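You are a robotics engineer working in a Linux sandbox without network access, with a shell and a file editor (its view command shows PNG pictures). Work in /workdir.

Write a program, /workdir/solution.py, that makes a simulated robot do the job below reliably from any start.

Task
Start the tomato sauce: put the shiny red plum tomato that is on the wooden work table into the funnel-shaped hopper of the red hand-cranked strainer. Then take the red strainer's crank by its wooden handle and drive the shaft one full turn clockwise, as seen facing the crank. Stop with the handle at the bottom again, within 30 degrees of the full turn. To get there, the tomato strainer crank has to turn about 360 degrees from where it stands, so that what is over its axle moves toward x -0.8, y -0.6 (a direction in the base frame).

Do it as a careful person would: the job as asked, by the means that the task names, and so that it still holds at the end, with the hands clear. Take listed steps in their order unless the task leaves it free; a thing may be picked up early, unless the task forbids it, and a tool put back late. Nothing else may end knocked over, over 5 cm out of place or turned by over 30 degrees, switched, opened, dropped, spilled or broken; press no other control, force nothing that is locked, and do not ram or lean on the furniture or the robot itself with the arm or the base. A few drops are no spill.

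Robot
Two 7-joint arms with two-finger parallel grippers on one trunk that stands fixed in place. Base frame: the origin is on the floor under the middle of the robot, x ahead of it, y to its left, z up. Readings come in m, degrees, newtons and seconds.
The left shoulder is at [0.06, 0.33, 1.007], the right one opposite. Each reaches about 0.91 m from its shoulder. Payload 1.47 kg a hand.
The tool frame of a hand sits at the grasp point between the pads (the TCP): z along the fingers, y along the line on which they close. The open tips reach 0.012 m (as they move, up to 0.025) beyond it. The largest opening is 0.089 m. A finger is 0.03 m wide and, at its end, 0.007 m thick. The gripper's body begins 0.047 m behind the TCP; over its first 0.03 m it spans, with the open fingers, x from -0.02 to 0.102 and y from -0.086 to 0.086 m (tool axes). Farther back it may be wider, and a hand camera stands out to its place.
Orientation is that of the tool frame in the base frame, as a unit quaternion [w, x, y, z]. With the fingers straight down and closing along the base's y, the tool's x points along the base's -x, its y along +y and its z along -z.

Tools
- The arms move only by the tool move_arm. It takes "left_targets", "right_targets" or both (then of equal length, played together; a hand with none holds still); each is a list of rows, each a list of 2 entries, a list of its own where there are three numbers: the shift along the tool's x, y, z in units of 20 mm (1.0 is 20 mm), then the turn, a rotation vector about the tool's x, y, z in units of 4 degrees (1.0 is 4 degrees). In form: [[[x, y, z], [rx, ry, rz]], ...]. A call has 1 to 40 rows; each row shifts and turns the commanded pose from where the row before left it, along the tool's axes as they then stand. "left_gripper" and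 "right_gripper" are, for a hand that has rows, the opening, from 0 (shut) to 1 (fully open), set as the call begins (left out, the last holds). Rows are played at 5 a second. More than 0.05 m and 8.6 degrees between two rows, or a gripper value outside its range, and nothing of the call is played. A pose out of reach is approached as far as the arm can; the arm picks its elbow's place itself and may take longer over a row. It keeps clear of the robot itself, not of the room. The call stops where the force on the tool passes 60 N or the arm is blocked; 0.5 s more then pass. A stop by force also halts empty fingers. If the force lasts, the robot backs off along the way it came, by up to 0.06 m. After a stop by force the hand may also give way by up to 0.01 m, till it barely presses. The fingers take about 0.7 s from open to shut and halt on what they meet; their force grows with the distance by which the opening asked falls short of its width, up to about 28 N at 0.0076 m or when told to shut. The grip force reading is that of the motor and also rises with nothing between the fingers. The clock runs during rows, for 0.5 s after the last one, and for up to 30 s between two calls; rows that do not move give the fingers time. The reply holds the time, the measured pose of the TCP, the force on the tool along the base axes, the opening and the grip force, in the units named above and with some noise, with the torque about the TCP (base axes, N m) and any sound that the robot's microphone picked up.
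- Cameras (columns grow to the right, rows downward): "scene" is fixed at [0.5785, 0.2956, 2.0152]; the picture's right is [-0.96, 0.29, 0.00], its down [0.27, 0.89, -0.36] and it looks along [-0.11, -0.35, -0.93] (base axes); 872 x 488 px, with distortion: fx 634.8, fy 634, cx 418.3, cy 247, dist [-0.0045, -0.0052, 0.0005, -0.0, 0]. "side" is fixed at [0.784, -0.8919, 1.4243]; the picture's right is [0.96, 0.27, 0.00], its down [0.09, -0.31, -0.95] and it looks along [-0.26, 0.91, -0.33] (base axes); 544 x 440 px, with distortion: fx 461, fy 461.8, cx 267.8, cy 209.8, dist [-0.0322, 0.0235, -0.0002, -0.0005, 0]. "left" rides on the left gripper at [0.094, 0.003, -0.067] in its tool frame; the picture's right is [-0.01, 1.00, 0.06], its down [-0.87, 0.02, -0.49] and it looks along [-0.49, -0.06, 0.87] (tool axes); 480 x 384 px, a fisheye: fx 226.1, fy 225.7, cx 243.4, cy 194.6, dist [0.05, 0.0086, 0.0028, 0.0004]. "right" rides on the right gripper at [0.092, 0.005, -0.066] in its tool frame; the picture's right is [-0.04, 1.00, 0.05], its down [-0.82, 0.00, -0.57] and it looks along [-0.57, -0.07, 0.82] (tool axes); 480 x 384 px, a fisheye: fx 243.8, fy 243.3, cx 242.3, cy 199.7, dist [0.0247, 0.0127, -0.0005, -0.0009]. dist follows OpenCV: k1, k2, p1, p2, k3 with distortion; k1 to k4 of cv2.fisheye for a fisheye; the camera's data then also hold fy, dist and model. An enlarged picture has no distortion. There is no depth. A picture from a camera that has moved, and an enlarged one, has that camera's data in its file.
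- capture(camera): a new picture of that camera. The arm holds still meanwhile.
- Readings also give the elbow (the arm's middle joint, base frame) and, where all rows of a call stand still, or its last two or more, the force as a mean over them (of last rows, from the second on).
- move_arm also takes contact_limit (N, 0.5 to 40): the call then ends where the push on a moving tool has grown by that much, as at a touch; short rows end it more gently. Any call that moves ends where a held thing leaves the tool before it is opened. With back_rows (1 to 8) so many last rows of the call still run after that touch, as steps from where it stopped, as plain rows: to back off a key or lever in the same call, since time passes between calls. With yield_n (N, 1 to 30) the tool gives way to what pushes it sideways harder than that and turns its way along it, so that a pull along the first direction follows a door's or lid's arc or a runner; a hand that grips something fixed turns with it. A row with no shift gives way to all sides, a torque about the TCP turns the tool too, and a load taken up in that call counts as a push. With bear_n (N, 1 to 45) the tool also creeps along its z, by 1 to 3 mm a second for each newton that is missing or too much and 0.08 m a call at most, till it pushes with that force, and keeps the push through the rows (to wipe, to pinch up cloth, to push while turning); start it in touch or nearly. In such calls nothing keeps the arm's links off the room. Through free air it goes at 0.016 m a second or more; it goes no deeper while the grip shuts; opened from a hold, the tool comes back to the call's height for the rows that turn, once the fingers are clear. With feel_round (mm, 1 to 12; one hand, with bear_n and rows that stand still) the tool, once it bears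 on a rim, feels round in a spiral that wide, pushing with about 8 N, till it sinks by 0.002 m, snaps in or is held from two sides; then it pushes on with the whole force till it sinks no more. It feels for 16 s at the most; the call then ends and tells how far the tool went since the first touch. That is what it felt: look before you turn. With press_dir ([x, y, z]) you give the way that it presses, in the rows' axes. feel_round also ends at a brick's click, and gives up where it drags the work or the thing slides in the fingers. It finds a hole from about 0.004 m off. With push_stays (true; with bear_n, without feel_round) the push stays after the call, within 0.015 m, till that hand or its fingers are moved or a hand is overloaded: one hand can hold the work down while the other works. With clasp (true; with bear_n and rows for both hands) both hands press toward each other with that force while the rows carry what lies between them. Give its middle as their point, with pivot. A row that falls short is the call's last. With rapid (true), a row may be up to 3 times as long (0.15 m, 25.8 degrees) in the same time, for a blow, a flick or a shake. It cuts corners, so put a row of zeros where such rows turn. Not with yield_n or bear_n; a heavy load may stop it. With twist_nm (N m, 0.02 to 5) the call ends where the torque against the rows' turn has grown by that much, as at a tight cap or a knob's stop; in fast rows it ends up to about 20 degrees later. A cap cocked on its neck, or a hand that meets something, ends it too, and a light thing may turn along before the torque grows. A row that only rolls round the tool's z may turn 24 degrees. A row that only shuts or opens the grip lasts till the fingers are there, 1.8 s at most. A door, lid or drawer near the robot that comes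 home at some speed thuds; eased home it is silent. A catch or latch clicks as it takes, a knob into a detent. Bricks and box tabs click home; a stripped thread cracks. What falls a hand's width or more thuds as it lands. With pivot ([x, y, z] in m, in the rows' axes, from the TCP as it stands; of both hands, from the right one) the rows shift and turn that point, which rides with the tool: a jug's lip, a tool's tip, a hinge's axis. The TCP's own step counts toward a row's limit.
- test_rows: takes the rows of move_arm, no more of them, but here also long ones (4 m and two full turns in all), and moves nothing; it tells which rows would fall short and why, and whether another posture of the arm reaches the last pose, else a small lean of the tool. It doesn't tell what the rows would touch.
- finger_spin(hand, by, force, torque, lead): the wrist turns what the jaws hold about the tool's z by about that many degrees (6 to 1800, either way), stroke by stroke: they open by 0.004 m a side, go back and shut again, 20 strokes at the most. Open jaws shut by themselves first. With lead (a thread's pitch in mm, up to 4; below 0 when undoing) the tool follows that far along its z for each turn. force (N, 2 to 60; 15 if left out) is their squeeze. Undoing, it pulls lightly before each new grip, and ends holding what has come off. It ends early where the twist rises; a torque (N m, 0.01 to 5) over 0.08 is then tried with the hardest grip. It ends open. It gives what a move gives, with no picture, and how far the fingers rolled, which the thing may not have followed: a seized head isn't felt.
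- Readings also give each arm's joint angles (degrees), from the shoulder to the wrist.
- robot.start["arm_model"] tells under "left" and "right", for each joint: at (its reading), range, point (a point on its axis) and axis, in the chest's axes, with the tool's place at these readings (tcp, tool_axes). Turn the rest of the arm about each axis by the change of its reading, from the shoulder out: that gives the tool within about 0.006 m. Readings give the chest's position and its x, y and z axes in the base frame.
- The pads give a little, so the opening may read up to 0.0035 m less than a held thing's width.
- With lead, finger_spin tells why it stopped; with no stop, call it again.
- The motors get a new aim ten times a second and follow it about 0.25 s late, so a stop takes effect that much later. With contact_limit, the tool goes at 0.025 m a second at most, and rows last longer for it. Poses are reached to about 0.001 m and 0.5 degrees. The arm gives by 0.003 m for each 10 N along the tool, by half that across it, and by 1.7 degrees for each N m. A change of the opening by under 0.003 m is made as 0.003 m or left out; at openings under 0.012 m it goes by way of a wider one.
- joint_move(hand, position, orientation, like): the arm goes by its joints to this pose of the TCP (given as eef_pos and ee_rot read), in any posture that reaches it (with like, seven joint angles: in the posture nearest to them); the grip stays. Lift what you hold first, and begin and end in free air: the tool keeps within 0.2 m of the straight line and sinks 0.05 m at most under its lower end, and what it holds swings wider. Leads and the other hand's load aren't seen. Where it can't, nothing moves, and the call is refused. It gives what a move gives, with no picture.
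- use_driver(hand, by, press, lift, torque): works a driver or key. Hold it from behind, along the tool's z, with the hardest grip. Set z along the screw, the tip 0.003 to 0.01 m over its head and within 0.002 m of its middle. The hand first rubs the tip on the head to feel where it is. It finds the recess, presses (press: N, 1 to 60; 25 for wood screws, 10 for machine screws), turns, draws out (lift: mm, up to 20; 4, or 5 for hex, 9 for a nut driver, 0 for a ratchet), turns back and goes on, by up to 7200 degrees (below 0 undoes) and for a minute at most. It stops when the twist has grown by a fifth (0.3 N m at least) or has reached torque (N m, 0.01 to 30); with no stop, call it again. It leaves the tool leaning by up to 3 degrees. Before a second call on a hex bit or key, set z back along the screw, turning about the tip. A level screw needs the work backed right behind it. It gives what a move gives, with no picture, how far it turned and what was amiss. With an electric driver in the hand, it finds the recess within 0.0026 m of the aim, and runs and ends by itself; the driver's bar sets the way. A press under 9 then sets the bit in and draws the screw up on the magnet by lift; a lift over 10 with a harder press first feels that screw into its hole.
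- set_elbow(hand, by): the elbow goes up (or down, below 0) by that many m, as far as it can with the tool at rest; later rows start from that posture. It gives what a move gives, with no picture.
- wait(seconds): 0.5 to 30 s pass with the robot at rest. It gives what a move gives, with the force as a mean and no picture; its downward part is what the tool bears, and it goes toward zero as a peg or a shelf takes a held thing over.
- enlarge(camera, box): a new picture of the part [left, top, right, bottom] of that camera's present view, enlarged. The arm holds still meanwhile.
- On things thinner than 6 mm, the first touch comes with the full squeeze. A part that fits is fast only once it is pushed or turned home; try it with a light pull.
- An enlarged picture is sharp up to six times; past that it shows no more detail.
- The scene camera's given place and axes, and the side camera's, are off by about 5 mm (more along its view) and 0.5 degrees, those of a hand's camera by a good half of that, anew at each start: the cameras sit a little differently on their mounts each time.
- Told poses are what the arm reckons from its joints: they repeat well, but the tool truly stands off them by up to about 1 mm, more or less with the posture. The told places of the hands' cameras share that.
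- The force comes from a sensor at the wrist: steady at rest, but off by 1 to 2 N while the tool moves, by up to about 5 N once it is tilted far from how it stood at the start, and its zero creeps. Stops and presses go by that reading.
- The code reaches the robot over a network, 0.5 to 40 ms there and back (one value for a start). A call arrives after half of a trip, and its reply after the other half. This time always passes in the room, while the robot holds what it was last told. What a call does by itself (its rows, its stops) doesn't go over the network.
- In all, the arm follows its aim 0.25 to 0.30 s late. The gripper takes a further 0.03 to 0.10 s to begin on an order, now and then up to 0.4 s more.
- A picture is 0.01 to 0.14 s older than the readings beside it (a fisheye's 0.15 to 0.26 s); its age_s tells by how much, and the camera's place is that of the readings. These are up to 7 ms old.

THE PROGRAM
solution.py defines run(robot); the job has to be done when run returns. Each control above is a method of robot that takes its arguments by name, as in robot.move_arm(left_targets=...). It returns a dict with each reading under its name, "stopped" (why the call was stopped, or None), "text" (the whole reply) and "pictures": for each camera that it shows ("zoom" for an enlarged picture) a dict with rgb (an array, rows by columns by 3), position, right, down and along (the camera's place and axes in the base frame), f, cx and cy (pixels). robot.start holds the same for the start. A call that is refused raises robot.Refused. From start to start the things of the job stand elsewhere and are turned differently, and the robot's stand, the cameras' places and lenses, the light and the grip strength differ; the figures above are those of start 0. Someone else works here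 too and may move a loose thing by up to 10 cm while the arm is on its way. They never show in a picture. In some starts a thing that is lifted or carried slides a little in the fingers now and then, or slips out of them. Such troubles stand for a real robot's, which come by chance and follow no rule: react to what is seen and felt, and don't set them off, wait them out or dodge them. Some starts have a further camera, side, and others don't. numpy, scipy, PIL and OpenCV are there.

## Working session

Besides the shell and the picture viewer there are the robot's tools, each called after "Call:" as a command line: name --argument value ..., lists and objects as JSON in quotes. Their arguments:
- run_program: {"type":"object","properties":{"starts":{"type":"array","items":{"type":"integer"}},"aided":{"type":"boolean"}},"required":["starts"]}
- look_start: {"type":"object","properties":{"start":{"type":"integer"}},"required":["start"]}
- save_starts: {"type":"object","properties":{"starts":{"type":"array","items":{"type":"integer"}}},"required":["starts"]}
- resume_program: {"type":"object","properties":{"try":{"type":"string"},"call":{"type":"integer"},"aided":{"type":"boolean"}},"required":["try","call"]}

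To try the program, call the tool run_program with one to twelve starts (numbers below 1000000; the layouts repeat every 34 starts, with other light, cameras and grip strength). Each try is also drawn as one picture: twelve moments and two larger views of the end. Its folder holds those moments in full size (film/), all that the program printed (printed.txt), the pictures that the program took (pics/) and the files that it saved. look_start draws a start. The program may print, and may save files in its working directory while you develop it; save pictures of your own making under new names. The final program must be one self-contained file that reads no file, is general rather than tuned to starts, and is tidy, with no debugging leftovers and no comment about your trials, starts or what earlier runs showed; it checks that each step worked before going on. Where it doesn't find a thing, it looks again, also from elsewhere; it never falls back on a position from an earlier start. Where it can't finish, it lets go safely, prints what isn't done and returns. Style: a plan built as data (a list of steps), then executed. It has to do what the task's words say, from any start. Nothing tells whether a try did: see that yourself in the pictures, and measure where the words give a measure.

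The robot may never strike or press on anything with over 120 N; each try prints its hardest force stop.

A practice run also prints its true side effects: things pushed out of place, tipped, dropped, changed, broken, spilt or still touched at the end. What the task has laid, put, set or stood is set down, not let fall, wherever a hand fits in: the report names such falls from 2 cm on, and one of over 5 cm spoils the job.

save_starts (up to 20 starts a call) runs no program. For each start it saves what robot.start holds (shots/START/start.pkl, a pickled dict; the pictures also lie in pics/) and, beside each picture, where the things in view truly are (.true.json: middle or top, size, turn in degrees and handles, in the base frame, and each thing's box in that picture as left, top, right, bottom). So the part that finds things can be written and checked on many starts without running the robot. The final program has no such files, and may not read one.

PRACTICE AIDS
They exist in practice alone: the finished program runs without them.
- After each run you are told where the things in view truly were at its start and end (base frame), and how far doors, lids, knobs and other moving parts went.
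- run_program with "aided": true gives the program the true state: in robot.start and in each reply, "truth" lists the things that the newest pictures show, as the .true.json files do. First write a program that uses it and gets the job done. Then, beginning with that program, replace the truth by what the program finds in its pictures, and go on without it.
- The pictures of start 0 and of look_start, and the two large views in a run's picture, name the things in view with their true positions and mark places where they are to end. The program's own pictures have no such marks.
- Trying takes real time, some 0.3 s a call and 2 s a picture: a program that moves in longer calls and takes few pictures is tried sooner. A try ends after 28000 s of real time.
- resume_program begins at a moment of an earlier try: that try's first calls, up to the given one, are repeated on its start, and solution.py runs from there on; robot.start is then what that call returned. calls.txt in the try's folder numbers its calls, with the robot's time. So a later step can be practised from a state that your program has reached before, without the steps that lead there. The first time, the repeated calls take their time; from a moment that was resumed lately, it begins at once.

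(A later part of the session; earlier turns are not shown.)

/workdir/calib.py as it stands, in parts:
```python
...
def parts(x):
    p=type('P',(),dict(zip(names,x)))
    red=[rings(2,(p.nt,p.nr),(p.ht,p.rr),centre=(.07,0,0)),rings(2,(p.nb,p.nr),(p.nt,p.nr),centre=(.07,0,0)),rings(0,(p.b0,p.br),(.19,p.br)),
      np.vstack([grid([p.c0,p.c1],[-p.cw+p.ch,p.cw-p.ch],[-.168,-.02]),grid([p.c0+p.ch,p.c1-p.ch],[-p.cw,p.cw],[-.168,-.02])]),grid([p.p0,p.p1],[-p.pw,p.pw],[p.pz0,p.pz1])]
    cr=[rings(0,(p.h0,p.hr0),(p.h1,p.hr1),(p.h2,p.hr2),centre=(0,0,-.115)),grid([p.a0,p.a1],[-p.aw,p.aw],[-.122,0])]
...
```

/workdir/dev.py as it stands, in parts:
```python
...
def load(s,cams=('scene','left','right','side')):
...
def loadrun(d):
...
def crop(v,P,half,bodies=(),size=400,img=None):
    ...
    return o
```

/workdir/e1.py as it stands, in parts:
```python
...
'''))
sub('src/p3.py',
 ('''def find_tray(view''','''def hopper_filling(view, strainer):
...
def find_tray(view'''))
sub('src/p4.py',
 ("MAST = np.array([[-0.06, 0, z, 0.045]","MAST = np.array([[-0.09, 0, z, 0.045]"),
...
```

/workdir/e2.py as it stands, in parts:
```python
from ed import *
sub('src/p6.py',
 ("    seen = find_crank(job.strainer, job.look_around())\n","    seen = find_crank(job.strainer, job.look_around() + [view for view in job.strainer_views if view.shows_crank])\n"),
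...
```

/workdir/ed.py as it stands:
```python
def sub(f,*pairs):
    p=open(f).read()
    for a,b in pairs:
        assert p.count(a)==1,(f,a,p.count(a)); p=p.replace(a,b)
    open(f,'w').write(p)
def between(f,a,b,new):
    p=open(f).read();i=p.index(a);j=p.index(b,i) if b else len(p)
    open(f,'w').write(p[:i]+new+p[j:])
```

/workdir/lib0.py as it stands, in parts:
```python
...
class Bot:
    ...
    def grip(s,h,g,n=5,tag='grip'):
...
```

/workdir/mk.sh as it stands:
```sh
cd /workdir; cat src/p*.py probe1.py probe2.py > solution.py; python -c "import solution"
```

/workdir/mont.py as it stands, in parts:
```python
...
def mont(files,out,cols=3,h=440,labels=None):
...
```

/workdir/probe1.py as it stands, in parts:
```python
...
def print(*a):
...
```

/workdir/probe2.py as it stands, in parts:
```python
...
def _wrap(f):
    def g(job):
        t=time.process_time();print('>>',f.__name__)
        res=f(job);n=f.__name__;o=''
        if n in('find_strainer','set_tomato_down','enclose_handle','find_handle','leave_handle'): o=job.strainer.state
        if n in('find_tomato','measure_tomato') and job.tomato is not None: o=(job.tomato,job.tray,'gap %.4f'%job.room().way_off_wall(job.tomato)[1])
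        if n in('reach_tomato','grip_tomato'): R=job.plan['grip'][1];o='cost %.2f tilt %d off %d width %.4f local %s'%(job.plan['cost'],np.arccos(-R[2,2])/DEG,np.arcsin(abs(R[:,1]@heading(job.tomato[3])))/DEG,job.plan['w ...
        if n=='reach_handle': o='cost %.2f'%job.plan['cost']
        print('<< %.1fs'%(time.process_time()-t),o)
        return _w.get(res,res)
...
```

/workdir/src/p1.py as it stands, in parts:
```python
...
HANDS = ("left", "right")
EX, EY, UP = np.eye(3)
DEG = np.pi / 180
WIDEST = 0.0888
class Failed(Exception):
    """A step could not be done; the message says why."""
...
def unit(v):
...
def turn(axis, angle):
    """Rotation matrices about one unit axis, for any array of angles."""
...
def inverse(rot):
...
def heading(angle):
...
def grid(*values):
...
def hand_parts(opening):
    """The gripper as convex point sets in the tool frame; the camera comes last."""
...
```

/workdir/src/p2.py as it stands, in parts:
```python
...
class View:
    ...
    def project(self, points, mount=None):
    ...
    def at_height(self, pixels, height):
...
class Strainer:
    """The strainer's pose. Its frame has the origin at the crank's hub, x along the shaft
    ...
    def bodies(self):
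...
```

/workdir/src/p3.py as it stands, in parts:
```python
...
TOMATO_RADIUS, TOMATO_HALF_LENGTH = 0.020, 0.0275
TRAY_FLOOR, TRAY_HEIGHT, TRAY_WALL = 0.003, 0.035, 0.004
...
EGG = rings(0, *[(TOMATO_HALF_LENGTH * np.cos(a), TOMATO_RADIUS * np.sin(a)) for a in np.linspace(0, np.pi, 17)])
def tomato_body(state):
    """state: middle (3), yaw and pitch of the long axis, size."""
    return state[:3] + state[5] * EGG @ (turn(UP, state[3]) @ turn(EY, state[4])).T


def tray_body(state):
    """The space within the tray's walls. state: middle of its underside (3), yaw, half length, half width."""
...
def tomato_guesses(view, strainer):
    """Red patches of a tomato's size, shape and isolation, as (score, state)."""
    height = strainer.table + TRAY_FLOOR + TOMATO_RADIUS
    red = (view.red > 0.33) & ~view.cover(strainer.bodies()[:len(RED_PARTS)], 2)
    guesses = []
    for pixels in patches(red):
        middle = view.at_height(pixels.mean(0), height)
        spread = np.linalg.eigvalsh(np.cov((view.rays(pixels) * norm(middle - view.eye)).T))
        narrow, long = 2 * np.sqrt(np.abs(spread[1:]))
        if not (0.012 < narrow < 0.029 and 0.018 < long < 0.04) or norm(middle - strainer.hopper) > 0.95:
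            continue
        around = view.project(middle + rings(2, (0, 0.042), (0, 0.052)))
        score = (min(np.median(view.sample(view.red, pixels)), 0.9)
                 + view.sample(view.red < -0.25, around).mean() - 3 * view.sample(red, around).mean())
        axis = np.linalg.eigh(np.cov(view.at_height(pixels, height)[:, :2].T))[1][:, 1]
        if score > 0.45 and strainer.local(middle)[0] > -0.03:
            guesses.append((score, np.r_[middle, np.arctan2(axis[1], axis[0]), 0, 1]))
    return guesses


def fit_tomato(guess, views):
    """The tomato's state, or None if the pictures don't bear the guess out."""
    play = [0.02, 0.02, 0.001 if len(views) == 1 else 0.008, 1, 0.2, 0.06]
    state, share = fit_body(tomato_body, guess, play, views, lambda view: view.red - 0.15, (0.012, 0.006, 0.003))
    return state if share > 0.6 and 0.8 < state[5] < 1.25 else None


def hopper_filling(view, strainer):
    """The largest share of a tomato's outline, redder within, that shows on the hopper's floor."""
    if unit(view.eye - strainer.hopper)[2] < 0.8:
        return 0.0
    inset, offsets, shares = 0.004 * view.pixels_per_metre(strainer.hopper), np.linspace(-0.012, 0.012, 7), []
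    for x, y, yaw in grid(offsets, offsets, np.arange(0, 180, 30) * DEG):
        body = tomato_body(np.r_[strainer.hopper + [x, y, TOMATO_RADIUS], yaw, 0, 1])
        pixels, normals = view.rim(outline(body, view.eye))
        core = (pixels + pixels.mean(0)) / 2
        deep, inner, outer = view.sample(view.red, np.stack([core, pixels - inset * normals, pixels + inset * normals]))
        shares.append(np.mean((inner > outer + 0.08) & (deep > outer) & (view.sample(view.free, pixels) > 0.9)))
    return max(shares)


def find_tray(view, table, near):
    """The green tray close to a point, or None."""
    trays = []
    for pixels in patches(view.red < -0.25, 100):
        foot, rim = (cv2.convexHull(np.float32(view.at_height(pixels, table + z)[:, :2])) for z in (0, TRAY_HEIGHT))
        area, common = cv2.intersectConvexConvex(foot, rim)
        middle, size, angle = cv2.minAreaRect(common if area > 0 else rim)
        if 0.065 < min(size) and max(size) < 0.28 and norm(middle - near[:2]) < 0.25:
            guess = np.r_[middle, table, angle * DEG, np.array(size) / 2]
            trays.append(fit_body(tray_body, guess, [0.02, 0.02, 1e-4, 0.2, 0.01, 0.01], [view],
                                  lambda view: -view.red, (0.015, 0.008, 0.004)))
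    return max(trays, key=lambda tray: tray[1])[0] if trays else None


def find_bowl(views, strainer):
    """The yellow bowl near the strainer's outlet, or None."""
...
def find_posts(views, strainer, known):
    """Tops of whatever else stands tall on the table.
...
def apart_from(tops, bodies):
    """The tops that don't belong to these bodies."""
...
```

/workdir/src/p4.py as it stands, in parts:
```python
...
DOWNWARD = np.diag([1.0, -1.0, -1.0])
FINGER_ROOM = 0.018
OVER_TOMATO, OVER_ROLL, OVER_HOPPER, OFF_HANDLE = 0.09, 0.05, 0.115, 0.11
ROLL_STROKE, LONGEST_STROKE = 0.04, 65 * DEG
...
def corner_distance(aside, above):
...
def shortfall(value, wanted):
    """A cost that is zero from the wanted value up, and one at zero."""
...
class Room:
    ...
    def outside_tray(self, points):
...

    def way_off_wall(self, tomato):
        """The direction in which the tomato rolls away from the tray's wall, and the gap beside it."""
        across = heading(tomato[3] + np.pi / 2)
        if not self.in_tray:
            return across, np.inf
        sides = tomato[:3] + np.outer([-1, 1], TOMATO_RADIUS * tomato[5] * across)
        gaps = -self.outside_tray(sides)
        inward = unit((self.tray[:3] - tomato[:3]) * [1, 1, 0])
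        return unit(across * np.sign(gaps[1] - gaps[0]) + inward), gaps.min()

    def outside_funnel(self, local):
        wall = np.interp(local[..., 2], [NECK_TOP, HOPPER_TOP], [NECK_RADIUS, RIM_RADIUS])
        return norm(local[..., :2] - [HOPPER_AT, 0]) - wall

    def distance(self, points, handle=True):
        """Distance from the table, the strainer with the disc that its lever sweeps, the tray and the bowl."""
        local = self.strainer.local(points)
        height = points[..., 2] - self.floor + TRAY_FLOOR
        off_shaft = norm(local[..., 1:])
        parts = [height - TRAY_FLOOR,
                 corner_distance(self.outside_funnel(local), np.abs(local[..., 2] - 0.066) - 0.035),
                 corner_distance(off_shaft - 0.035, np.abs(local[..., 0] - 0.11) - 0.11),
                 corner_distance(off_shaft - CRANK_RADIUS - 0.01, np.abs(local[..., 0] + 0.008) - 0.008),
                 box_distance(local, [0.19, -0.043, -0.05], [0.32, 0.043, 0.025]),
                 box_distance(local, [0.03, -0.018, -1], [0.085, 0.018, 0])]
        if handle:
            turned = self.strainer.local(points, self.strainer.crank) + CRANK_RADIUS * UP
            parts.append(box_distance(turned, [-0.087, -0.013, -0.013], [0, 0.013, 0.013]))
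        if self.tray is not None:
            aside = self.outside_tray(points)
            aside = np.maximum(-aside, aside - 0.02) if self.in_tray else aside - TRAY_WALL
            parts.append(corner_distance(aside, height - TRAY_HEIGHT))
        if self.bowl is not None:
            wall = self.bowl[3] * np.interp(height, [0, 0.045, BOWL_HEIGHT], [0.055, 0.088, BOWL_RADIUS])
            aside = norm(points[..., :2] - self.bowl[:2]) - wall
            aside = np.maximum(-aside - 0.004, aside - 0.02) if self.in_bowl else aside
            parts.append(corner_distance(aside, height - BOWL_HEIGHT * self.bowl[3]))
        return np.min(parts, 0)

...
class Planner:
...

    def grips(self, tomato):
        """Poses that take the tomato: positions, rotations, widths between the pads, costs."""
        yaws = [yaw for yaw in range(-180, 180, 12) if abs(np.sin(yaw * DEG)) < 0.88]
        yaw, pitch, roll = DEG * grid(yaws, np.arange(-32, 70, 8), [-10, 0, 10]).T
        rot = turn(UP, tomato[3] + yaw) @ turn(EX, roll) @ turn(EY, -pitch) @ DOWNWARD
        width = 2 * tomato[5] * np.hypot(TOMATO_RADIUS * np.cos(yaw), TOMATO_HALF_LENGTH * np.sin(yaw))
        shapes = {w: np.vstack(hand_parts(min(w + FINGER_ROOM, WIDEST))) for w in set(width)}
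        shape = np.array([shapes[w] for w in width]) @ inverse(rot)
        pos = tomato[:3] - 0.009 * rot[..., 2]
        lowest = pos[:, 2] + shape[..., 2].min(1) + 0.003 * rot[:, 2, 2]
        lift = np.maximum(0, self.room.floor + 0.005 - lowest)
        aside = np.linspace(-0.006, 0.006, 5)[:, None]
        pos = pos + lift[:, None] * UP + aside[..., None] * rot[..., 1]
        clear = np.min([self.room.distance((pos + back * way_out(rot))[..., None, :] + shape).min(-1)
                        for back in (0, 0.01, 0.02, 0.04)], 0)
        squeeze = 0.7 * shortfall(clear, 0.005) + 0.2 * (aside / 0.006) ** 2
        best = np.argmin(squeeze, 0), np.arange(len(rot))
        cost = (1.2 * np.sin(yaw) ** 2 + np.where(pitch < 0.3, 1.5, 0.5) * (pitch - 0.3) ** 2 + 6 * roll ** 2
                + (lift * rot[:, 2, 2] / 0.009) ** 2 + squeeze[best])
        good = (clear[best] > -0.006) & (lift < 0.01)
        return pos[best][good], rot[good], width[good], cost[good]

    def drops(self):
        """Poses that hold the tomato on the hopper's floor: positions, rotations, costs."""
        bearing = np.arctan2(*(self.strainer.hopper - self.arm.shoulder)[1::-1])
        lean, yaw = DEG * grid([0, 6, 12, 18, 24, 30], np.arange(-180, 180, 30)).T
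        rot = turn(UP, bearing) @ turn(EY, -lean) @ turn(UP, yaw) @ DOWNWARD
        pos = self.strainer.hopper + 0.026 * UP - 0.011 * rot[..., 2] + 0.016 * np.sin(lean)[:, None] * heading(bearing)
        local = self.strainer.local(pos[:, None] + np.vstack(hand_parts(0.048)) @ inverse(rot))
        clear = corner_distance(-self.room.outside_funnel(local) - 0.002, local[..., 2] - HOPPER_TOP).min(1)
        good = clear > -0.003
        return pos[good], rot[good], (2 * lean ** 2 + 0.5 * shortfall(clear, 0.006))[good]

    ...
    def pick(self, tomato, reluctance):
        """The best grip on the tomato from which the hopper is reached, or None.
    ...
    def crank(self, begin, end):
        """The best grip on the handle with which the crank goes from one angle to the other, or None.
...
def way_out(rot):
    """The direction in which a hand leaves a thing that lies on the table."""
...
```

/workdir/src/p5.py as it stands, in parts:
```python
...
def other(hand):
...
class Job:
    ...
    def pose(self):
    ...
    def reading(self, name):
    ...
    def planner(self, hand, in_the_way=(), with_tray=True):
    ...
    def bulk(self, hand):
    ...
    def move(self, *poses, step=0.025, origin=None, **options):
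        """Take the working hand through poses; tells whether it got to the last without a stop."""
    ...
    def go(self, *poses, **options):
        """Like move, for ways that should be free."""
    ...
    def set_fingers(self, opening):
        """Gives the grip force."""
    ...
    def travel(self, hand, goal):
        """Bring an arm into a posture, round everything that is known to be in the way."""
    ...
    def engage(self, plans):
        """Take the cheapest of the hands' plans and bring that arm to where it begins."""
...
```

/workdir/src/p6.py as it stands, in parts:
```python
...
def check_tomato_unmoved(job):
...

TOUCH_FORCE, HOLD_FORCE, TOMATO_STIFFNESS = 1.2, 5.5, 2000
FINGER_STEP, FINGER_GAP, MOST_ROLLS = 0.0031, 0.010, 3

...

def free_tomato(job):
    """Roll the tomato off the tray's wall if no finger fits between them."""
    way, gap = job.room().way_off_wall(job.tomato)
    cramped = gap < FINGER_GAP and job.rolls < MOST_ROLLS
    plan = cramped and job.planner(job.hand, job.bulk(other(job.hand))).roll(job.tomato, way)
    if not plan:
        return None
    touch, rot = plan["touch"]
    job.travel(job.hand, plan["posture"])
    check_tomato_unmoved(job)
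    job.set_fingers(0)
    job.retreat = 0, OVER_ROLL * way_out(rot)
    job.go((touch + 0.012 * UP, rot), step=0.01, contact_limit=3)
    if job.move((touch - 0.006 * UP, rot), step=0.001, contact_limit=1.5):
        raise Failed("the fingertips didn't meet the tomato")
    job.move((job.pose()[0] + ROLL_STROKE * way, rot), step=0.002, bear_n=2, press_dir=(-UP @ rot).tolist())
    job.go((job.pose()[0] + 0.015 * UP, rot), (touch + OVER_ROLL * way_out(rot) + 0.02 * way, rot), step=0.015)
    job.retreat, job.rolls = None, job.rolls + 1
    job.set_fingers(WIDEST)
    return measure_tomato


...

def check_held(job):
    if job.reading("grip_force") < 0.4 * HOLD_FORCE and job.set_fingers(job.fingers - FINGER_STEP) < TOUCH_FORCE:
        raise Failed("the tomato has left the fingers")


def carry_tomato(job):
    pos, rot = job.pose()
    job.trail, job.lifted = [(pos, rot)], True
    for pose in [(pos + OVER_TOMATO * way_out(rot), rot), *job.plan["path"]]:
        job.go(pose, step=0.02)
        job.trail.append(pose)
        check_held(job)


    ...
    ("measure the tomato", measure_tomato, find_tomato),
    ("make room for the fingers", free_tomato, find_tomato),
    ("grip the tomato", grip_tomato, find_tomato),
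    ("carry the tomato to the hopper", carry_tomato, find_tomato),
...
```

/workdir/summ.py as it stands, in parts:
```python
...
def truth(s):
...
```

```bash
cd /workdir && cat > e3.py <<'E'
from ed import *
sub('src/p3.py',
 ('''    """state: middle (3), yaw and pitch of the long axis, size."""
    return state[:3] + state[5] * EGG @ (turn(UP, state[3]) @ turn(EY, state[4])).T
''','''    """state: middle of the thickest part (3), yaw and pitch of the long axis, size, taper."""
    egg = EGG * (1 + state[6] * np.outer(EGG[:, 0] / TOMATO_HALF_LENGTH, [0, 1, 1])) - state[6] * TOMATO_HALF_LENGTH * EX
    return state[:3] + state[5] * egg @ (turn(UP, state[3]) @ turn(EY, state[4])).T
'''),
 ("np.arctan2(axis[1], axis[0]), 0, 1]","np.arctan2(axis[1], axis[0]), 0, 1, 0]"),
 ("else 0.008, 1, 0.2, 0.06]","else 0.008, 1, 0.2, 0.06, 0.15]"))
E
python e3.py; export OMP_NUM_THREADS=1 OPENBLAS_NUM_THREADS=1; cat > t15.py <<'E'
from dev import *
ims=[]
for d in sorted(glob.glob('runs/01[12]_*')):
    if not os.path.exists(d+'/log.pkl'): continue
    L,S,view=loadrun(d)
    a,b=view(0),view(1);T=a.truth['plum tomato'];c=np.array(T['centre'])
    g=max(tomato_guesses(a,S),key=lambda g:g[0])[1]
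    t=fit_tomato(fit_tomato(g,[a]),[a,b]);ax=heading((T['yaw']+90)*DEG)
    print(d,(t[:3]-c)@turn(UP,(T['yaw']+90)*DEG),(t[3]/DEG-T['yaw']-90+90)%360-90,t[4:],T['size'])
    D=a.truth['tomato dish']
    for v in(a,b):
        tr=find_tray(v,t[2]-0.023,t);print('    ',(tr[:2]-D['centre'][:2]),(tr[3]/DEG-D['yaw']+45)%90-45,tr[4:],D['size'],unit(v.eye-tr[:3])[2])
        ims+=[crop(v,c,0.045,[tomato_body(t)],300),crop(v,tr[:3],0.13,[tray_body(tr)],300)]
mont(ims,'pics/a.png',4,300)
E
python t15.py
```

```text
runs/011_start0 [-0.003  -0.0005  0.001 ] 190.77840936835207 [0.0777 0.9804 0.0976] [0.04, 0.058, 0.04]
     [-0.0016  0.0002] -1.7150533752768524 [0.0796 0.0625] [0.164, 0.13, 0.037] 0.9587469493513046
     [-0.0007 -0.0009] -0.7798796807469444 [0.0795 0.0627] [0.164, 0.13, 0.037] 0.9637627792343573
runs/011_start25 [-0.0012 -0.001   0.0012] 186.5578439200441 [-0.1161  1.025   0.0633] [0.041, 0.06, 0.041]
     [-0.0006 -0.0005] 1.6604658408008959 [0.0778 0.0595] [0.163, 0.125, 0.035] 0.9418862763354982
     [-0.0008 -0.0012] 0.7576776814055393 [0.0783 0.06  ] [0.163, 0.125, 0.035] 0.9782449730100472
runs/011_start7 [-0.0018  0.0015 -0.0004] 6.299263623057982 [-0.102   1.0075 -0.0442] [0.04, 0.058, 0.04]
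     [-0.0013  0.0021] 1.7402075154909085 [0.0621 0.0829] [0.171, 0.129, 0.036] 0.9807241246077206
     [-0.0016 -0.    ] 1.5815053499240435 [0.0625 0.0823] [0.171, 0.129, 0.036] 0.9790642340565139
runs/011_start9 [-0.0038  0.0004 -0.0008] 185.16207886908597 [0.1306 1.     0.046 ] [0.039, 0.057, 0.039]
     [-0.0035  0.0004] 0.8848813067485253 [0.0897 0.0554] [0.179, 0.115, 0.037] 0.980876486912881
     [-0.0025 -0.0005] 0.8418206800088228 [0.0891 0.0548] [0.179, 0.115, 0.037] 0.9331545547510173
```

View /workdir/pics/a.png

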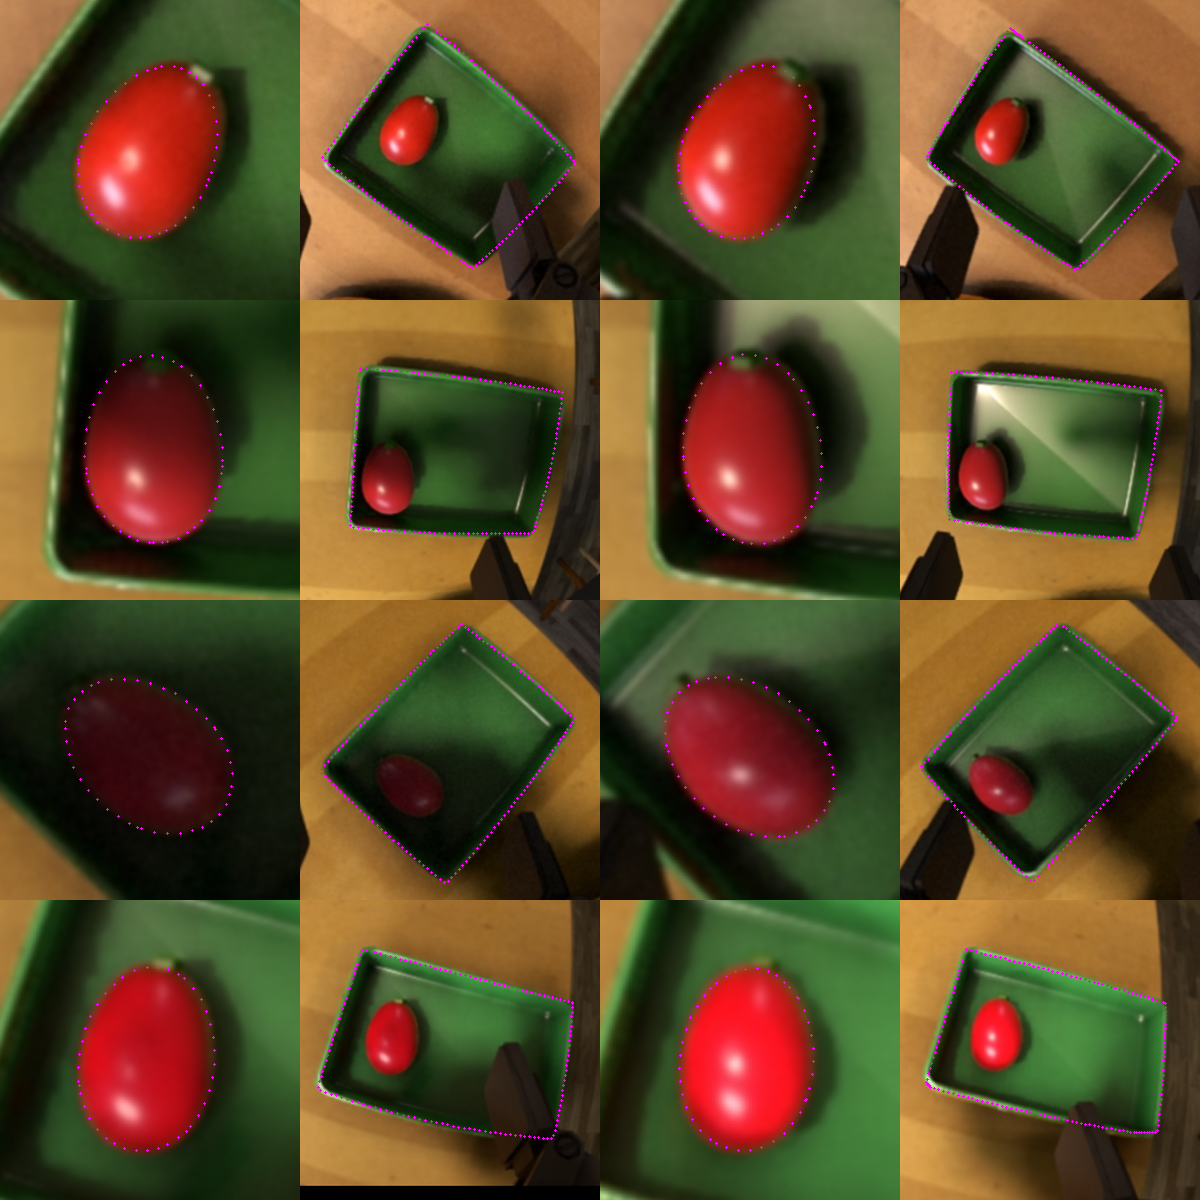

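```bash
cd /workdir && cat > e4.py <<'E'
from ed import *
sub('src/p3.py',("[x, y, TOMATO_RADIUS], yaw, 0, 1])","[x, y, TOMATO_RADIUS], yaw, 0, 1, 0])"))
between('src/p4.py','    def grips(self, tomato):','    def drops(self):','''    def grips(self, tomato):
        """Poses that take the tomato deep and across its waist: positions, rotations, widths, costs."""
        yaws = np.add.outer([0, 180], [-32, -24, -16, -8, 0, 8, 16, 24, 32]).ravel()
        yaw, pitch, roll = DEG * grid(yaws, np.arange(-32, 70, 8), [-18, -9, 0, 9, 18]).T
        rot = turn(UP, tomato[3] + yaw) @ turn(EX, roll) @ turn(EY, -pitch) @ DOWNWARD
        width = 2 * tomato[5] * np.hypot(TOMATO_RADIUS * np.cos(yaw), TOMATO_HALF_LENGTH * np.sin(yaw))
        shapes = {w: np.vstack(hand_parts(w + FINGER_ROOM)) for w in set(width)}
        shape = np.array([shapes[w] for w in width]) @ inverse(rot)
        pos = tomato[:3] - 0.005 * rot[..., 2]
        lowest = pos[:, 2] + shape[..., 2].min(1) + CLOSING_REACH * rot[:, 2, 2]
        lift = np.maximum(0, self.room.floor + TIP_GAP - lowest)
        pos = pos + way_out(rot) * (lift / way_out(rot)[:, 2])[:, None]
        aside = np.linspace(-0.009, 0.009, 5)[:, None]
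        pos = pos + aside[..., None] * unit(rot[..., 1] * [1, 1, 0])
        clear = np.min([self.room.distance((pos + back * way_out(rot))[..., None, :] + shape).min(-1)
                        for back in (0, 0.015, 0.03)], 0)
        squeeze = 1.5 * shortfall(clear, 0.007) + 0.2 * (aside / 0.009) ** 2
        best = np.argmin(squeeze, 0), np.arange(len(rot))
        cost = (6 * yaw ** 2 + np.where(pitch < 0.2, 1.5, 0.5) * (pitch - 0.2) ** 2 + 4 * roll ** 2
                + (lift / 0.012) ** 2 + squeeze[best])
        good = (clear[best] > -0.004) & (lift < 0.014)
        return pos[best][good], rot[good], width[good], cost[good]

''')
sub('src/p4.py',("FINGER_ROOM = 0.018\n","FINGER_ROOM, CLOSING_REACH, TIP_GAP = 0.016, 0.003, 0.0015\n"),
 ("    def distance(self, points, handle=True):","    def distance(self, points, handle=True, floor=True):"),
 ("        parts = [height - TRAY_FLOOR,\n                 corner_distance(self.outside_funnel","        parts = [corner_distance(self.outside_funnel"),
 ("        if handle:\n","        if floor:\n            parts.append(height - TRAY_FLOOR)\n        if handle:\n"),
 ("[..., None, :] + shape).min(-1)","[..., None, :] + shape, floor=False).min(-1)"))
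between('src/p4.py','    def way_off_wall','    def outside_funnel','''    def way_off_wall(self, tomato):
        """The direction in which the tomato rolls away from the tray's walls."""
        across = heading(tomato[3] + np.pi / 2)
        inward = unit((self.tray[:3] - tomato[:3]) * [1, 1, 0])
        return unit(inward + across * (across @ inward))

''')
between('src/p6.py','def free_tomato','def check_held','''def choose_grip(job):
    """Go on to grip the tomato, unless the tray's wall keeps the fingers from a good grip."""
    room = job.room()
    job.plan = job.planner(job.hand).pick(job.tomato, 0.4)
    if room.in_tray and room.outside_tray(job.tomato[:3]) > -0.048 and job.rolls < MOST_ROLLS:
        unhindered = job.planner(job.hand, with_tray=False).pick(job.tomato, 0.4)
        if not job.plan or unhindered and job.plan["cost"] > unhindered["cost"] + 0.45:
            return roll_tomato
    if not job.plan:
        raise Failed("no grip on the tomato is in reach")
    return grip_tomato


def roll_tomato(job):
    job.rolls += 1
    way = job.room().way_off_wall(job.tomato)
    plan = job.planner(job.hand, job.bulk(other(job.hand))).roll(job.tomato, way)
    if not plan:
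        raise Failed("the fingertips can't get on top of it")
    touch, rot = plan["touch"]
    job.travel(job.hand, plan["posture"])
    check_tomato_unmoved(job)
    job.set_fingers(0)
    job.retreat = 0, OVER_ROLL * way_out(rot)
    job.go((touch + 0.012 * UP, rot), step=0.01, contact_limit=3)
    if job.move((touch - 0.013 * UP, rot), step=0.001, contact_limit=1.5):
        raise Failed("the fingertips didn't meet the tomato")
    job.move((job.pose()[0] + ROLL_STROKE * way, rot), step=0.002, bear_n=2, press_dir=(-UP @ rot).tolist())
    job.go((job.pose()[0] + 0.015 * UP, rot), (touch + OVER_ROLL * way_out(rot) + 0.02 * way, rot), step=0.015)
    job.retreat = None
    job.set_fingers(WIDEST)
    return measure_tomato


def squeeze_tomato(job):
    """Close the fingers in small steps until they hold the tomato with a gentle force."""
    force = job.reading("grip_force")
    while force < 0.8 * HOLD_FORCE:
        if job.fingers < 0.026:
            raise Failed("the tomato is not between the fingers")
        step = min((HOLD_FORCE - force) / TOMATO_STIFFNESS, 0.004) if force > TOUCH_FORCE else FINGER_STEP
        opening = job.fingers - step
        if step < FINGER_STEP:
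            # The gripper makes no smaller step than FINGER_STEP, so a fine one goes by way of a wider opening.
            job.set_fingers(job.fingers + FINGER_STEP)
        force = job.set_fingers(opening)


def grip_tomato(job):
    job.engage({job.hand: job.plan})
    (pos, rot), opening = job.plan["grip"], job.plan["width"] + FINGER_ROOM
    out = way_out(rot)
    job.set_fingers(opening)
    job.retreat = opening, OVER_TOMATO * out
    job.go((pos + 0.05 * out, rot), step=0.015)
    check_tomato_unmoved(job)
    job.move((pos - 0.015 * out, rot), step=0.002, contact_limit=2.5)
    touch = job.pose()[0]
    if touch[2] > pos[2] + 0.004:
        raise Failed("a finger met something on the way down")
    job.go((touch + (TIP_GAP + 0.001 - CLOSING_REACH * rot[2, 2]) * out, rot))
    job.set_fingers(job.plan["width"] + FINGER_STEP)
    squeeze_tomato(job)


''')
sub('src/p6.py',("1.2, 5.5, 2000","1.2, 10.0, 2200"),("FINGER_STEP, FINGER_GAP, MOST_ROLLS = 0.0031, 0.010, 3","FINGER_STEP, MOST_ROLLS = 0.0031, 3"),
 ('''    ("make room for the fingers", free_tomato, find_tomato),
''','''    ("choose a grip", choose_grip, find_tomato),
    ("roll the tomato off the tray's wall", roll_tomato, find_tomato),
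'''),
 ("< 0.4 * HOLD_FORCE and","< 0.55 * HOLD_FORCE and"),
 ("    job.trail, job.lifted = [(pos, rot)], True\n","    job.trail, job.lifted, job.rolls = [(pos, rot)], True, 0\n"))
sub('probe2.py',(",'gap %.4f'%job.room().way_off_wall(job.tomato)[1])",")"),("('reach_tomato','grip_tomato')","('reach_tomato','choose_grip') and job.plan"))
E
python e4.py; sh mk.sh; cat t9.py
```

```text
from dev import *
import sys
cache=pickle.load(open('fits.pkl','rb'))
for s in map(int,sys.argv[1:]):
    d,arms,V=load(s,('scene','left','right'))
    S=Strainer(cache[s][0]);V[0].mounts.update(cache[s][1]);v=V[0]
    if s==7: print('mast',v.at_height(np.array([186,155])*v.shape[0]/380,.745))
    tom=fit_tomato(max(tomato_guesses(v,S),key=lambda g:g[0])[1],[v]);tray=find_tray(v,S.table,tom);bowl=find_bowl(V,S)
    B=[f(x) for f,x in ((bowl_body,bowl),) if x is not None]+S.bodies()
    posts=apart_from(find_posts(V,S,B),[tray_body(tray)]);room=Room(S,posts,None,bowl,tom)
    t=time.time();PL={h:Planner(arms[h],read_joints(d,h),room) for h in HANDS}
    P={h:PL[h].pick(tom,.1) for h in HANDS};t1=time.time()
    C={h:PL[h].crank(0,2*np.pi) for h in HANDS};t2=time.time()
    f=lambda P:' '.join('%.1f'%p['cost'] if p else '-' for p in P.values())
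    o=f'{s} post {room.from_posts(S.world(np.array([[.117,.3,.1]])))[0]:.2f} pick {f(P)}'
    h=min(HANDS,key=lambda h:P[h]['cost'] if P[h] else 1e9);p=P[h]
    if p:
        R=p['grip'][1];o+=' pitch %d off %d deep %.0f q4 %d lean %d'%(np.arcsin(R[2,0])/DEG,np.arcsin(abs(R[:,1]@heading(tom[3])))/DEG,1e3*(tom[:3]-p['grip'][0])@R[:,2],p['posture'][3]/DEG,np.arccos(-p['drop'][1][2,2])/DEG+.1)
    h=min(HANDS,key=lambda h:C[h]['cost'] if C[h] else 1e9);c=C[h];o+=f' | crank {f(C)}'
    if c: R=S.axes.T@arms[h].pose(c['posture'])[1];o+=' lean %d roll %d %s'%(np.arcsin(R[0,2])/DEG+.1,np.arctan2(R[1,2],-R[2,2])/DEG,'out' if R[0,0]<0 else 'in')
    print(' '.join(o.split()),'%.0f %.0fs'%(t1-t,t2-t1),flush=True)
```

```bash
cd /workdir && python - <<'E'
from ed import *
sub('src/p4.py',("(6 * yaw ** 2 +","(7 * np.sin(yaw) ** 2 +"))
sub('t9.py',("    C={h:PL[h].crank(0,2*np.pi) for h in HANDS}","    C={h:None for h in HANDS}"),("' pitch %d off %d","' roll %d pitch %d off %d"),("%(np.arcsin(R[2,0])/DEG,","%(np.arcsin(R[2,1])/DEG,np.arcsin(R[2,0])/DEG,"))
E
sh mk.sh; export OMP_NUM_THREADS=1 OPENBLAS_NUM_THREADS=1; (python t9.py $(seq 0 16) > a.txt & python t9.py $(seq 17 33) > b.txt; wait); cat a.txt b.txt
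```

```text
0 post 0.01 pick - 2.0 roll 0 pitch 24 off 15 deep 11 q4 47 lean 18 | crank - - 3 0s
1 post 0.00 pick - 1.3 roll 0 pitch 32 off 0 deep 10 q4 46 lean 24 | crank - - 3 0s
2 post 0.00 pick - 1.5 roll -9 pitch 7 off 0 deep 13 q4 53 lean 24 | crank - - 3 0s
3 post 0.00 pick - 1.2 roll 0 pitch 32 off 0 deep 10 q4 47 lean 18 | crank - - 3 0s
4 post 0.01 pick - 1.1 roll 0 pitch 8 off 8 deep 9 q4 47 lean 18 | crank - - 3 0s
5 post 0.01 pick - 0.6 roll 0 pitch 8 off 0 deep 9 q4 49 lean 0 | crank - - 3 0s
6 post 0.00 pick - 1.0 roll 0 pitch 24 off 0 deep 10 q4 45 lean 18 | crank - - 3 0s
mast [-0.0956 -0.0045  0.745 ]
7 post 0.00 pick 4.4 - roll 0 pitch 16 off 0 deep 9 q4 63 lean 0 | crank - - 3 0s
8 post 0.01 pick - 1.8 roll -9 pitch 0 off 7 deep 13 q4 42 lean 18 | crank - - 3 0s
9 post 0.01 pick - 9.3 roll 0 pitch 39 off 15 deep 12 q4 41 lean 24 | crank - - 3 0s
10 post 0.00 pick - 2.4 roll -9 pitch 31 off 7 deep 13 q4 40 lean 24 | crank - - 3 0s
11 post 0.00 pick - 3.1 roll 0 pitch 48 off 15 deep 12 q4 53 lean 30 | crank - - 3 0s
12 post 0.01 pick - 0.5 roll 0 pitch 8 off 0 deep 7 q4 73 lean 0 | crank - - 3 0s
13 post 0.00 pick - 0.4 roll 0 pitch 8 off 0 deep 8 q4 62 lean 0 | crank - - 3 0s
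14 post 0.01 pick - 0.4 roll 0 pitch 0 off 0 deep 6 q4 58 lean 0 | crank - - 3 0s
15 post 0.00 pick - 2.0 roll 0 pitch 32 off 15 deep 12 q4 49 lean 24 | crank - - 3 0s
16 post 0.01 pick - 0.3 roll 0 pitch 8 off 0 deep 5 q4 97 lean 0 | crank - - 3 0s
17 post 0.00 pick - 6.2 roll 9 pitch 39 off 15 deep 14 q4 45 lean 18 | crank - - 3 0s
18 post 0.00 pick - 1.9 roll -9 pitch 0 off 0 deep 12 q4 41 lean 24 | crank - - 3 0s
19 post 0.00 pick - 0.4 roll 0 pitch 16 off 0 deep 9 q4 88 lean 0 | crank - - 3 0s
20 post 0.00 pick - 2.1 roll -9 pitch 15 off 7 deep 15 q4 57 lean 24 | crank - - 3 0s
21 post 0.00 pick - 0.7 roll 0 pitch -8 off 0 deep 10 q4 53 lean 0 | crank - - 3 0s
22 post 0.01 pick - 0.6 roll 0 pitch -8 off 0 deep 9 q4 60 lean 0 | crank - - 3 0s
23 post 0.01 pick - 1.0 roll 0 pitch 32 off 0 deep 12 q4 60 lean 0 | crank - - 3 0s
24 post 0.01 pick - - | crank - - 2 0s
25 post 0.00 pick - 0.8 roll 0 pitch 16 off 0 deep 10 q4 50 lean 6 | crank - - 3 0s
26 post 0.00 pick - 3.3 roll -9 pitch 7 off 0 deep 14 q4 43 lean 24 | crank - - 4 0s
27 post 0.01 pick - 0.8 roll 0 pitch 0 off 0 deep 7 q4 53 lean 12 | crank - - 3 0s
28 post 0.00 pick 8.0 2.4 roll -18 pitch 0 off 0 deep 15 q4 64 lean 24 | crank - - 4 0s
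29 post 0.00 pick - 0.5 roll 0 pitch 8 off 0 deep 8 q4 45 lean 0 | crank - - 3 0s
30 post 0.01 pick - 0.4 roll 0 pitch 0 off 0 deep 7 q4 53 lean 0 | crank - - 3 0s
31 post 0.01 pick - 2.0 roll 0 pitch 32 off 15 deep 12 q4 51 lean 24 | crank - - 3 0s
32 post 0.00 pick - 0.5 roll 0 pitch 0 off 0 deep 8 q4 67 lean 0 | crank - - 3 0s
33 post 0.00 pick - 1.3 roll 0 pitch 32 off 8 deep 11 q4 53 lean 18 | crank - - 3 0s
```

```bash
cd /workdir && export OMP_NUM_THREADS=1 OPENBLAS_NUM_THREADS=1; cat > t16.py <<'E'
from dev import *
import sys
cache=pickle.load(open('fits.pkl','rb'));ims=[]
for s in map(int,sys.argv[1:]):
    d,arms,V=load(s,('scene','left','right'))
    S=Strainer(cache[s][0]);V[0].mounts.update(cache[s][1]);v=V[0]
    tom=fit_tomato(max(tomato_guesses(v,S),key=lambda g:g[0])[1],[v]);tray=find_tray(v,S.table,tom);bowl=find_bowl(V,S)
    B=[f(x) for f,x in ((bowl_body,bowl),) if x is not None]+S.bodies()
    posts=apart_from(find_posts(V,S,B),[tray_body(tray)])
    im=np.uint8(v.rgb[...,::-1]).copy()
    for p in posts:
        a=np.int32(v.project(np.r_[p[:2],S.table]));h=(p[2]-S.table)/.46
        cv2.circle(im,tuple(a),3,(255*(1-h),255*(1-h),255*h),-1)
    ims.append(im)
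mont(ims,'pics/a.png',2,450,sys.argv[1:])
E
python t16.py 7 9 17 26
```

```text
(no output)
```

View /workdir/pics/a.png

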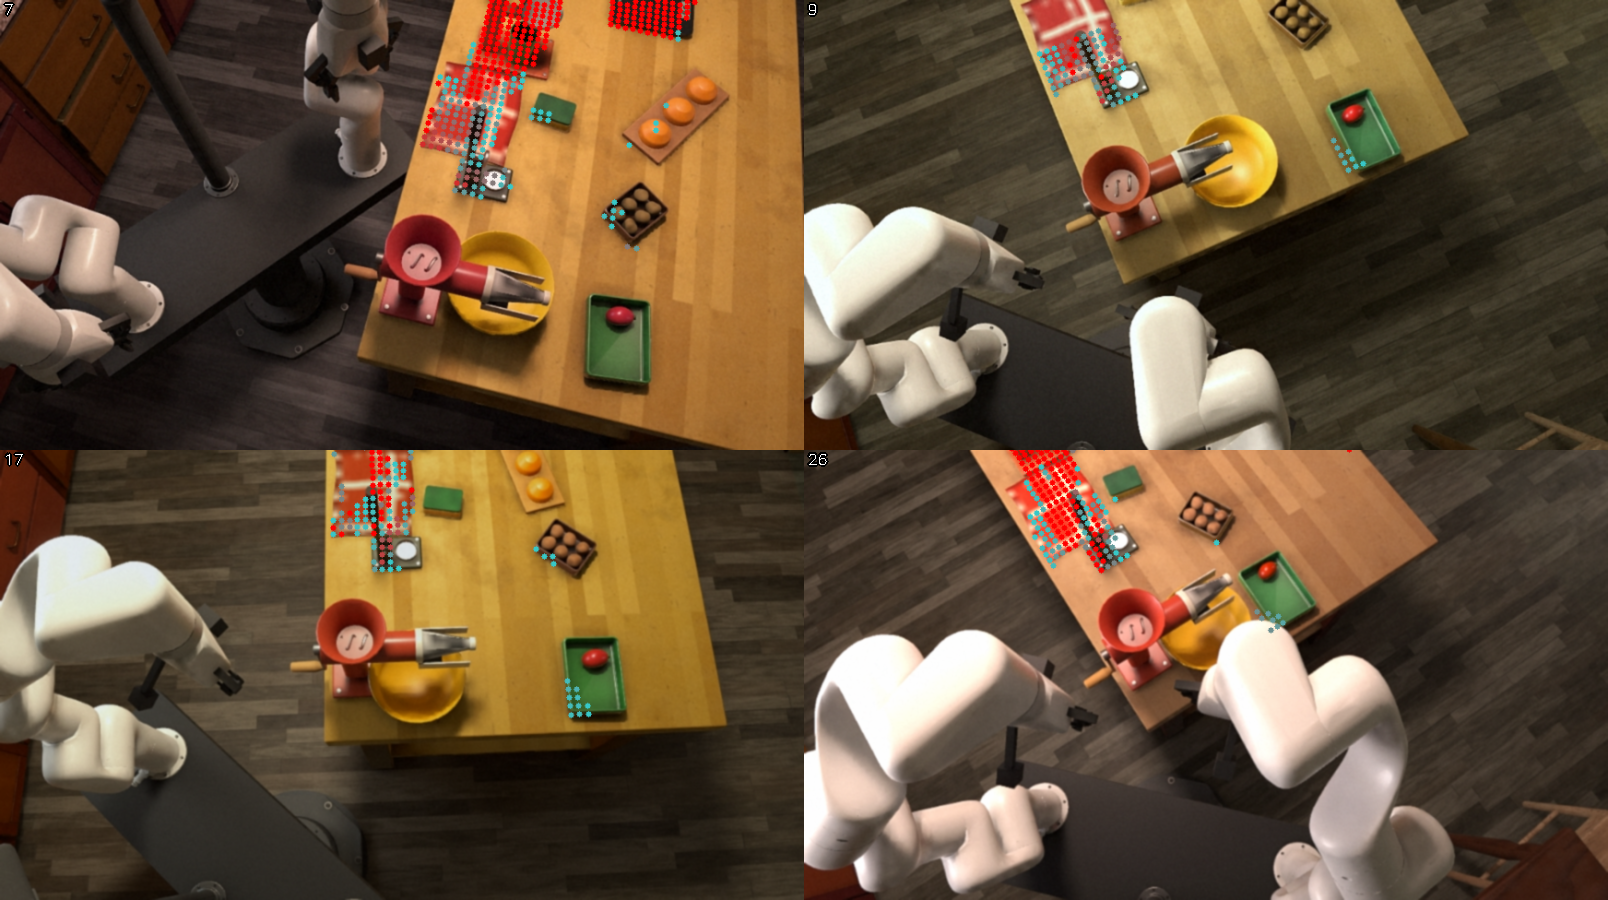

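```bash
cd /workdir && export OMP_NUM_THREADS=1 OPENBLAS_NUM_THREADS=1; python - <<'E'
from ed import *
sub('src/p3.py',
('''        foot, rim = (cv2.convexHull(np.float32(view.at_height(pixels, table + z)[:, :2])) for z in (0, TRAY_HEIGHT))
        area, common = cv2.intersectConvexConvex(foot, rim)
        middle, size, angle = cv2.minAreaRect(common if area > 0 else rim)
''','''        foot, rim = (cv2.convexHull(np.float32(1000 * view.at_height(pixels, table + z)[:, :2]))
                     for z in (0, TRAY_HEIGHT))
        area, common = cv2.intersectConvexConvex(foot, rim)
        middle, size, angle = cv2.minAreaRect((common if area > 0 else rim) / 1000)
'''))
E
cat > t17.py <<'E'
from dev import *
cache=pickle.load(open('fits.pkl','rb'));ims=[]
for s in range(34):
    d,arms,V=load(s,('scene',))
    S=Strainer(cache[s][0]);V[0].mounts.update(cache[s][1]);v=V[0]
    tom=fit_tomato(max(tomato_guesses(v,S),key=lambda g:g[0])[1],[v]);tray=find_tray(v,S.table,tom)
    ims.append(crop(v,tom[:3],.16,[tray_body(tray)],220))
mont(ims,'pics/a.png',7,220,range(34))
E
python t17.py; python t9.py 9 17 26
```

```text
9 post 0.01 pick - 1.7 roll 0 pitch 48 off 8 deep 12 q4 47 lean 18 | crank - - 3 0s
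17 post 0.00 pick - 1.1 roll 0 pitch 39 off 8 deep 9 q4 48 lean 18 | crank - - 3 0s
26 post 0.00 pick - 1.8 roll -9 pitch 7 off 0 deep 14 q4 43 lean 24 | crank - - 3 0s
```

View /workdir/pics/a.png

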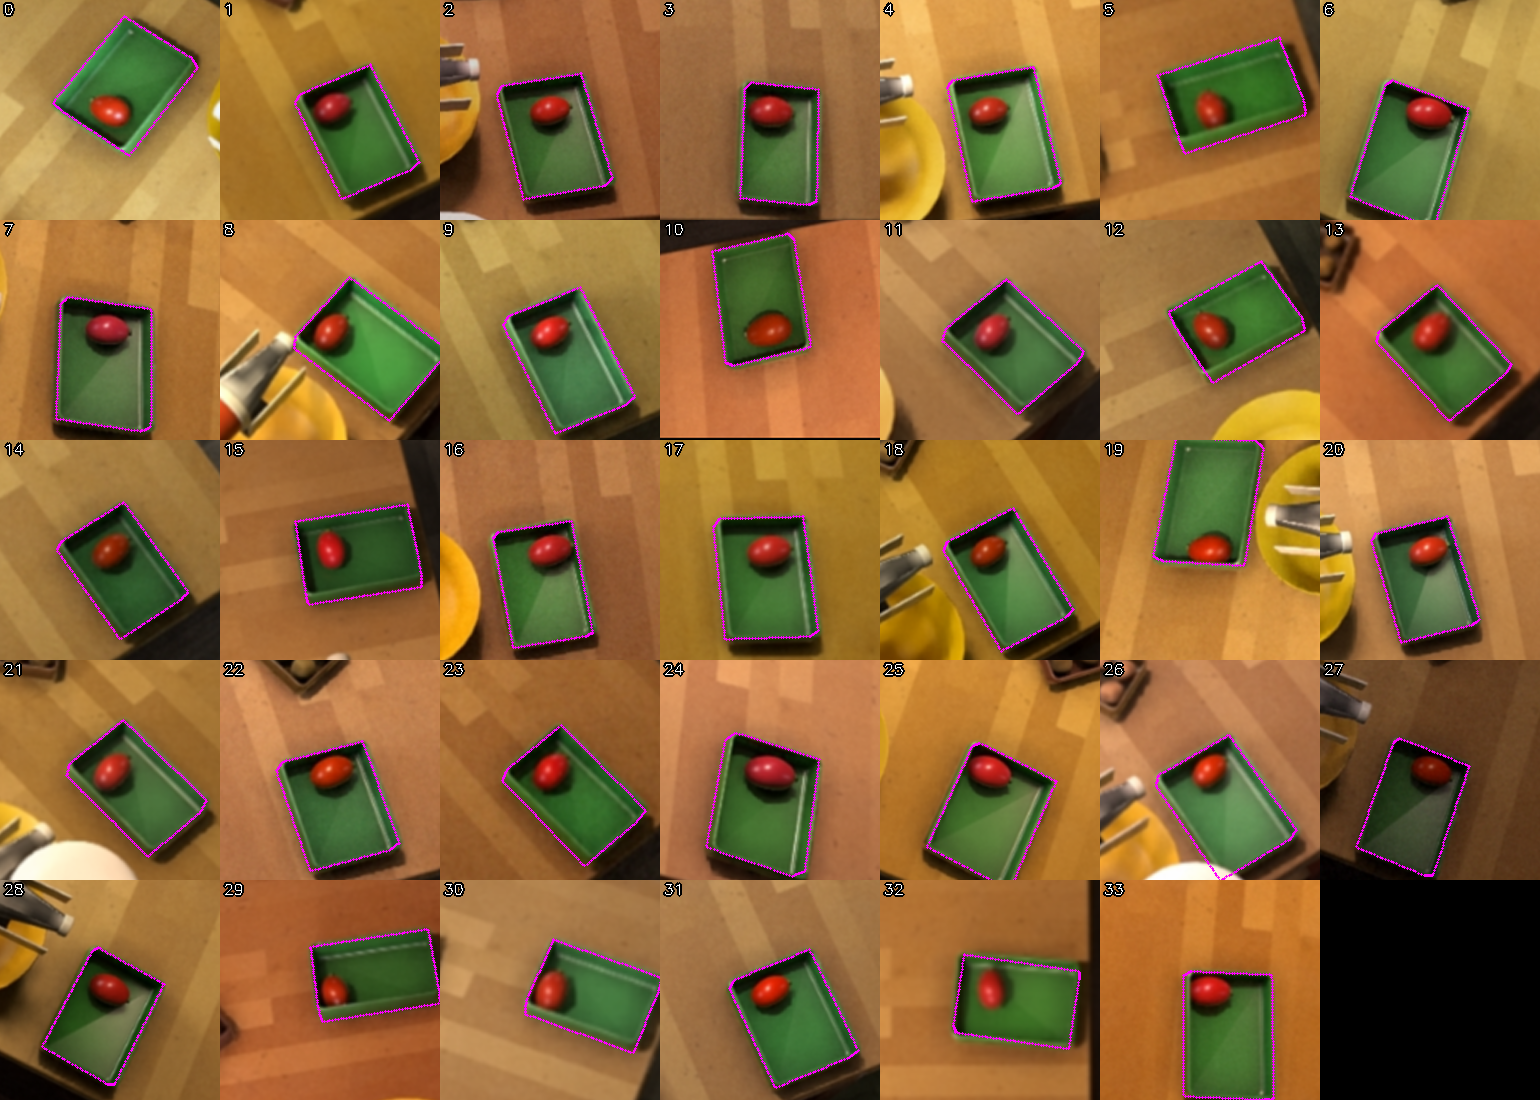

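```bash
cd /workdir && sh mk.sh
```

```text
(no output)
```

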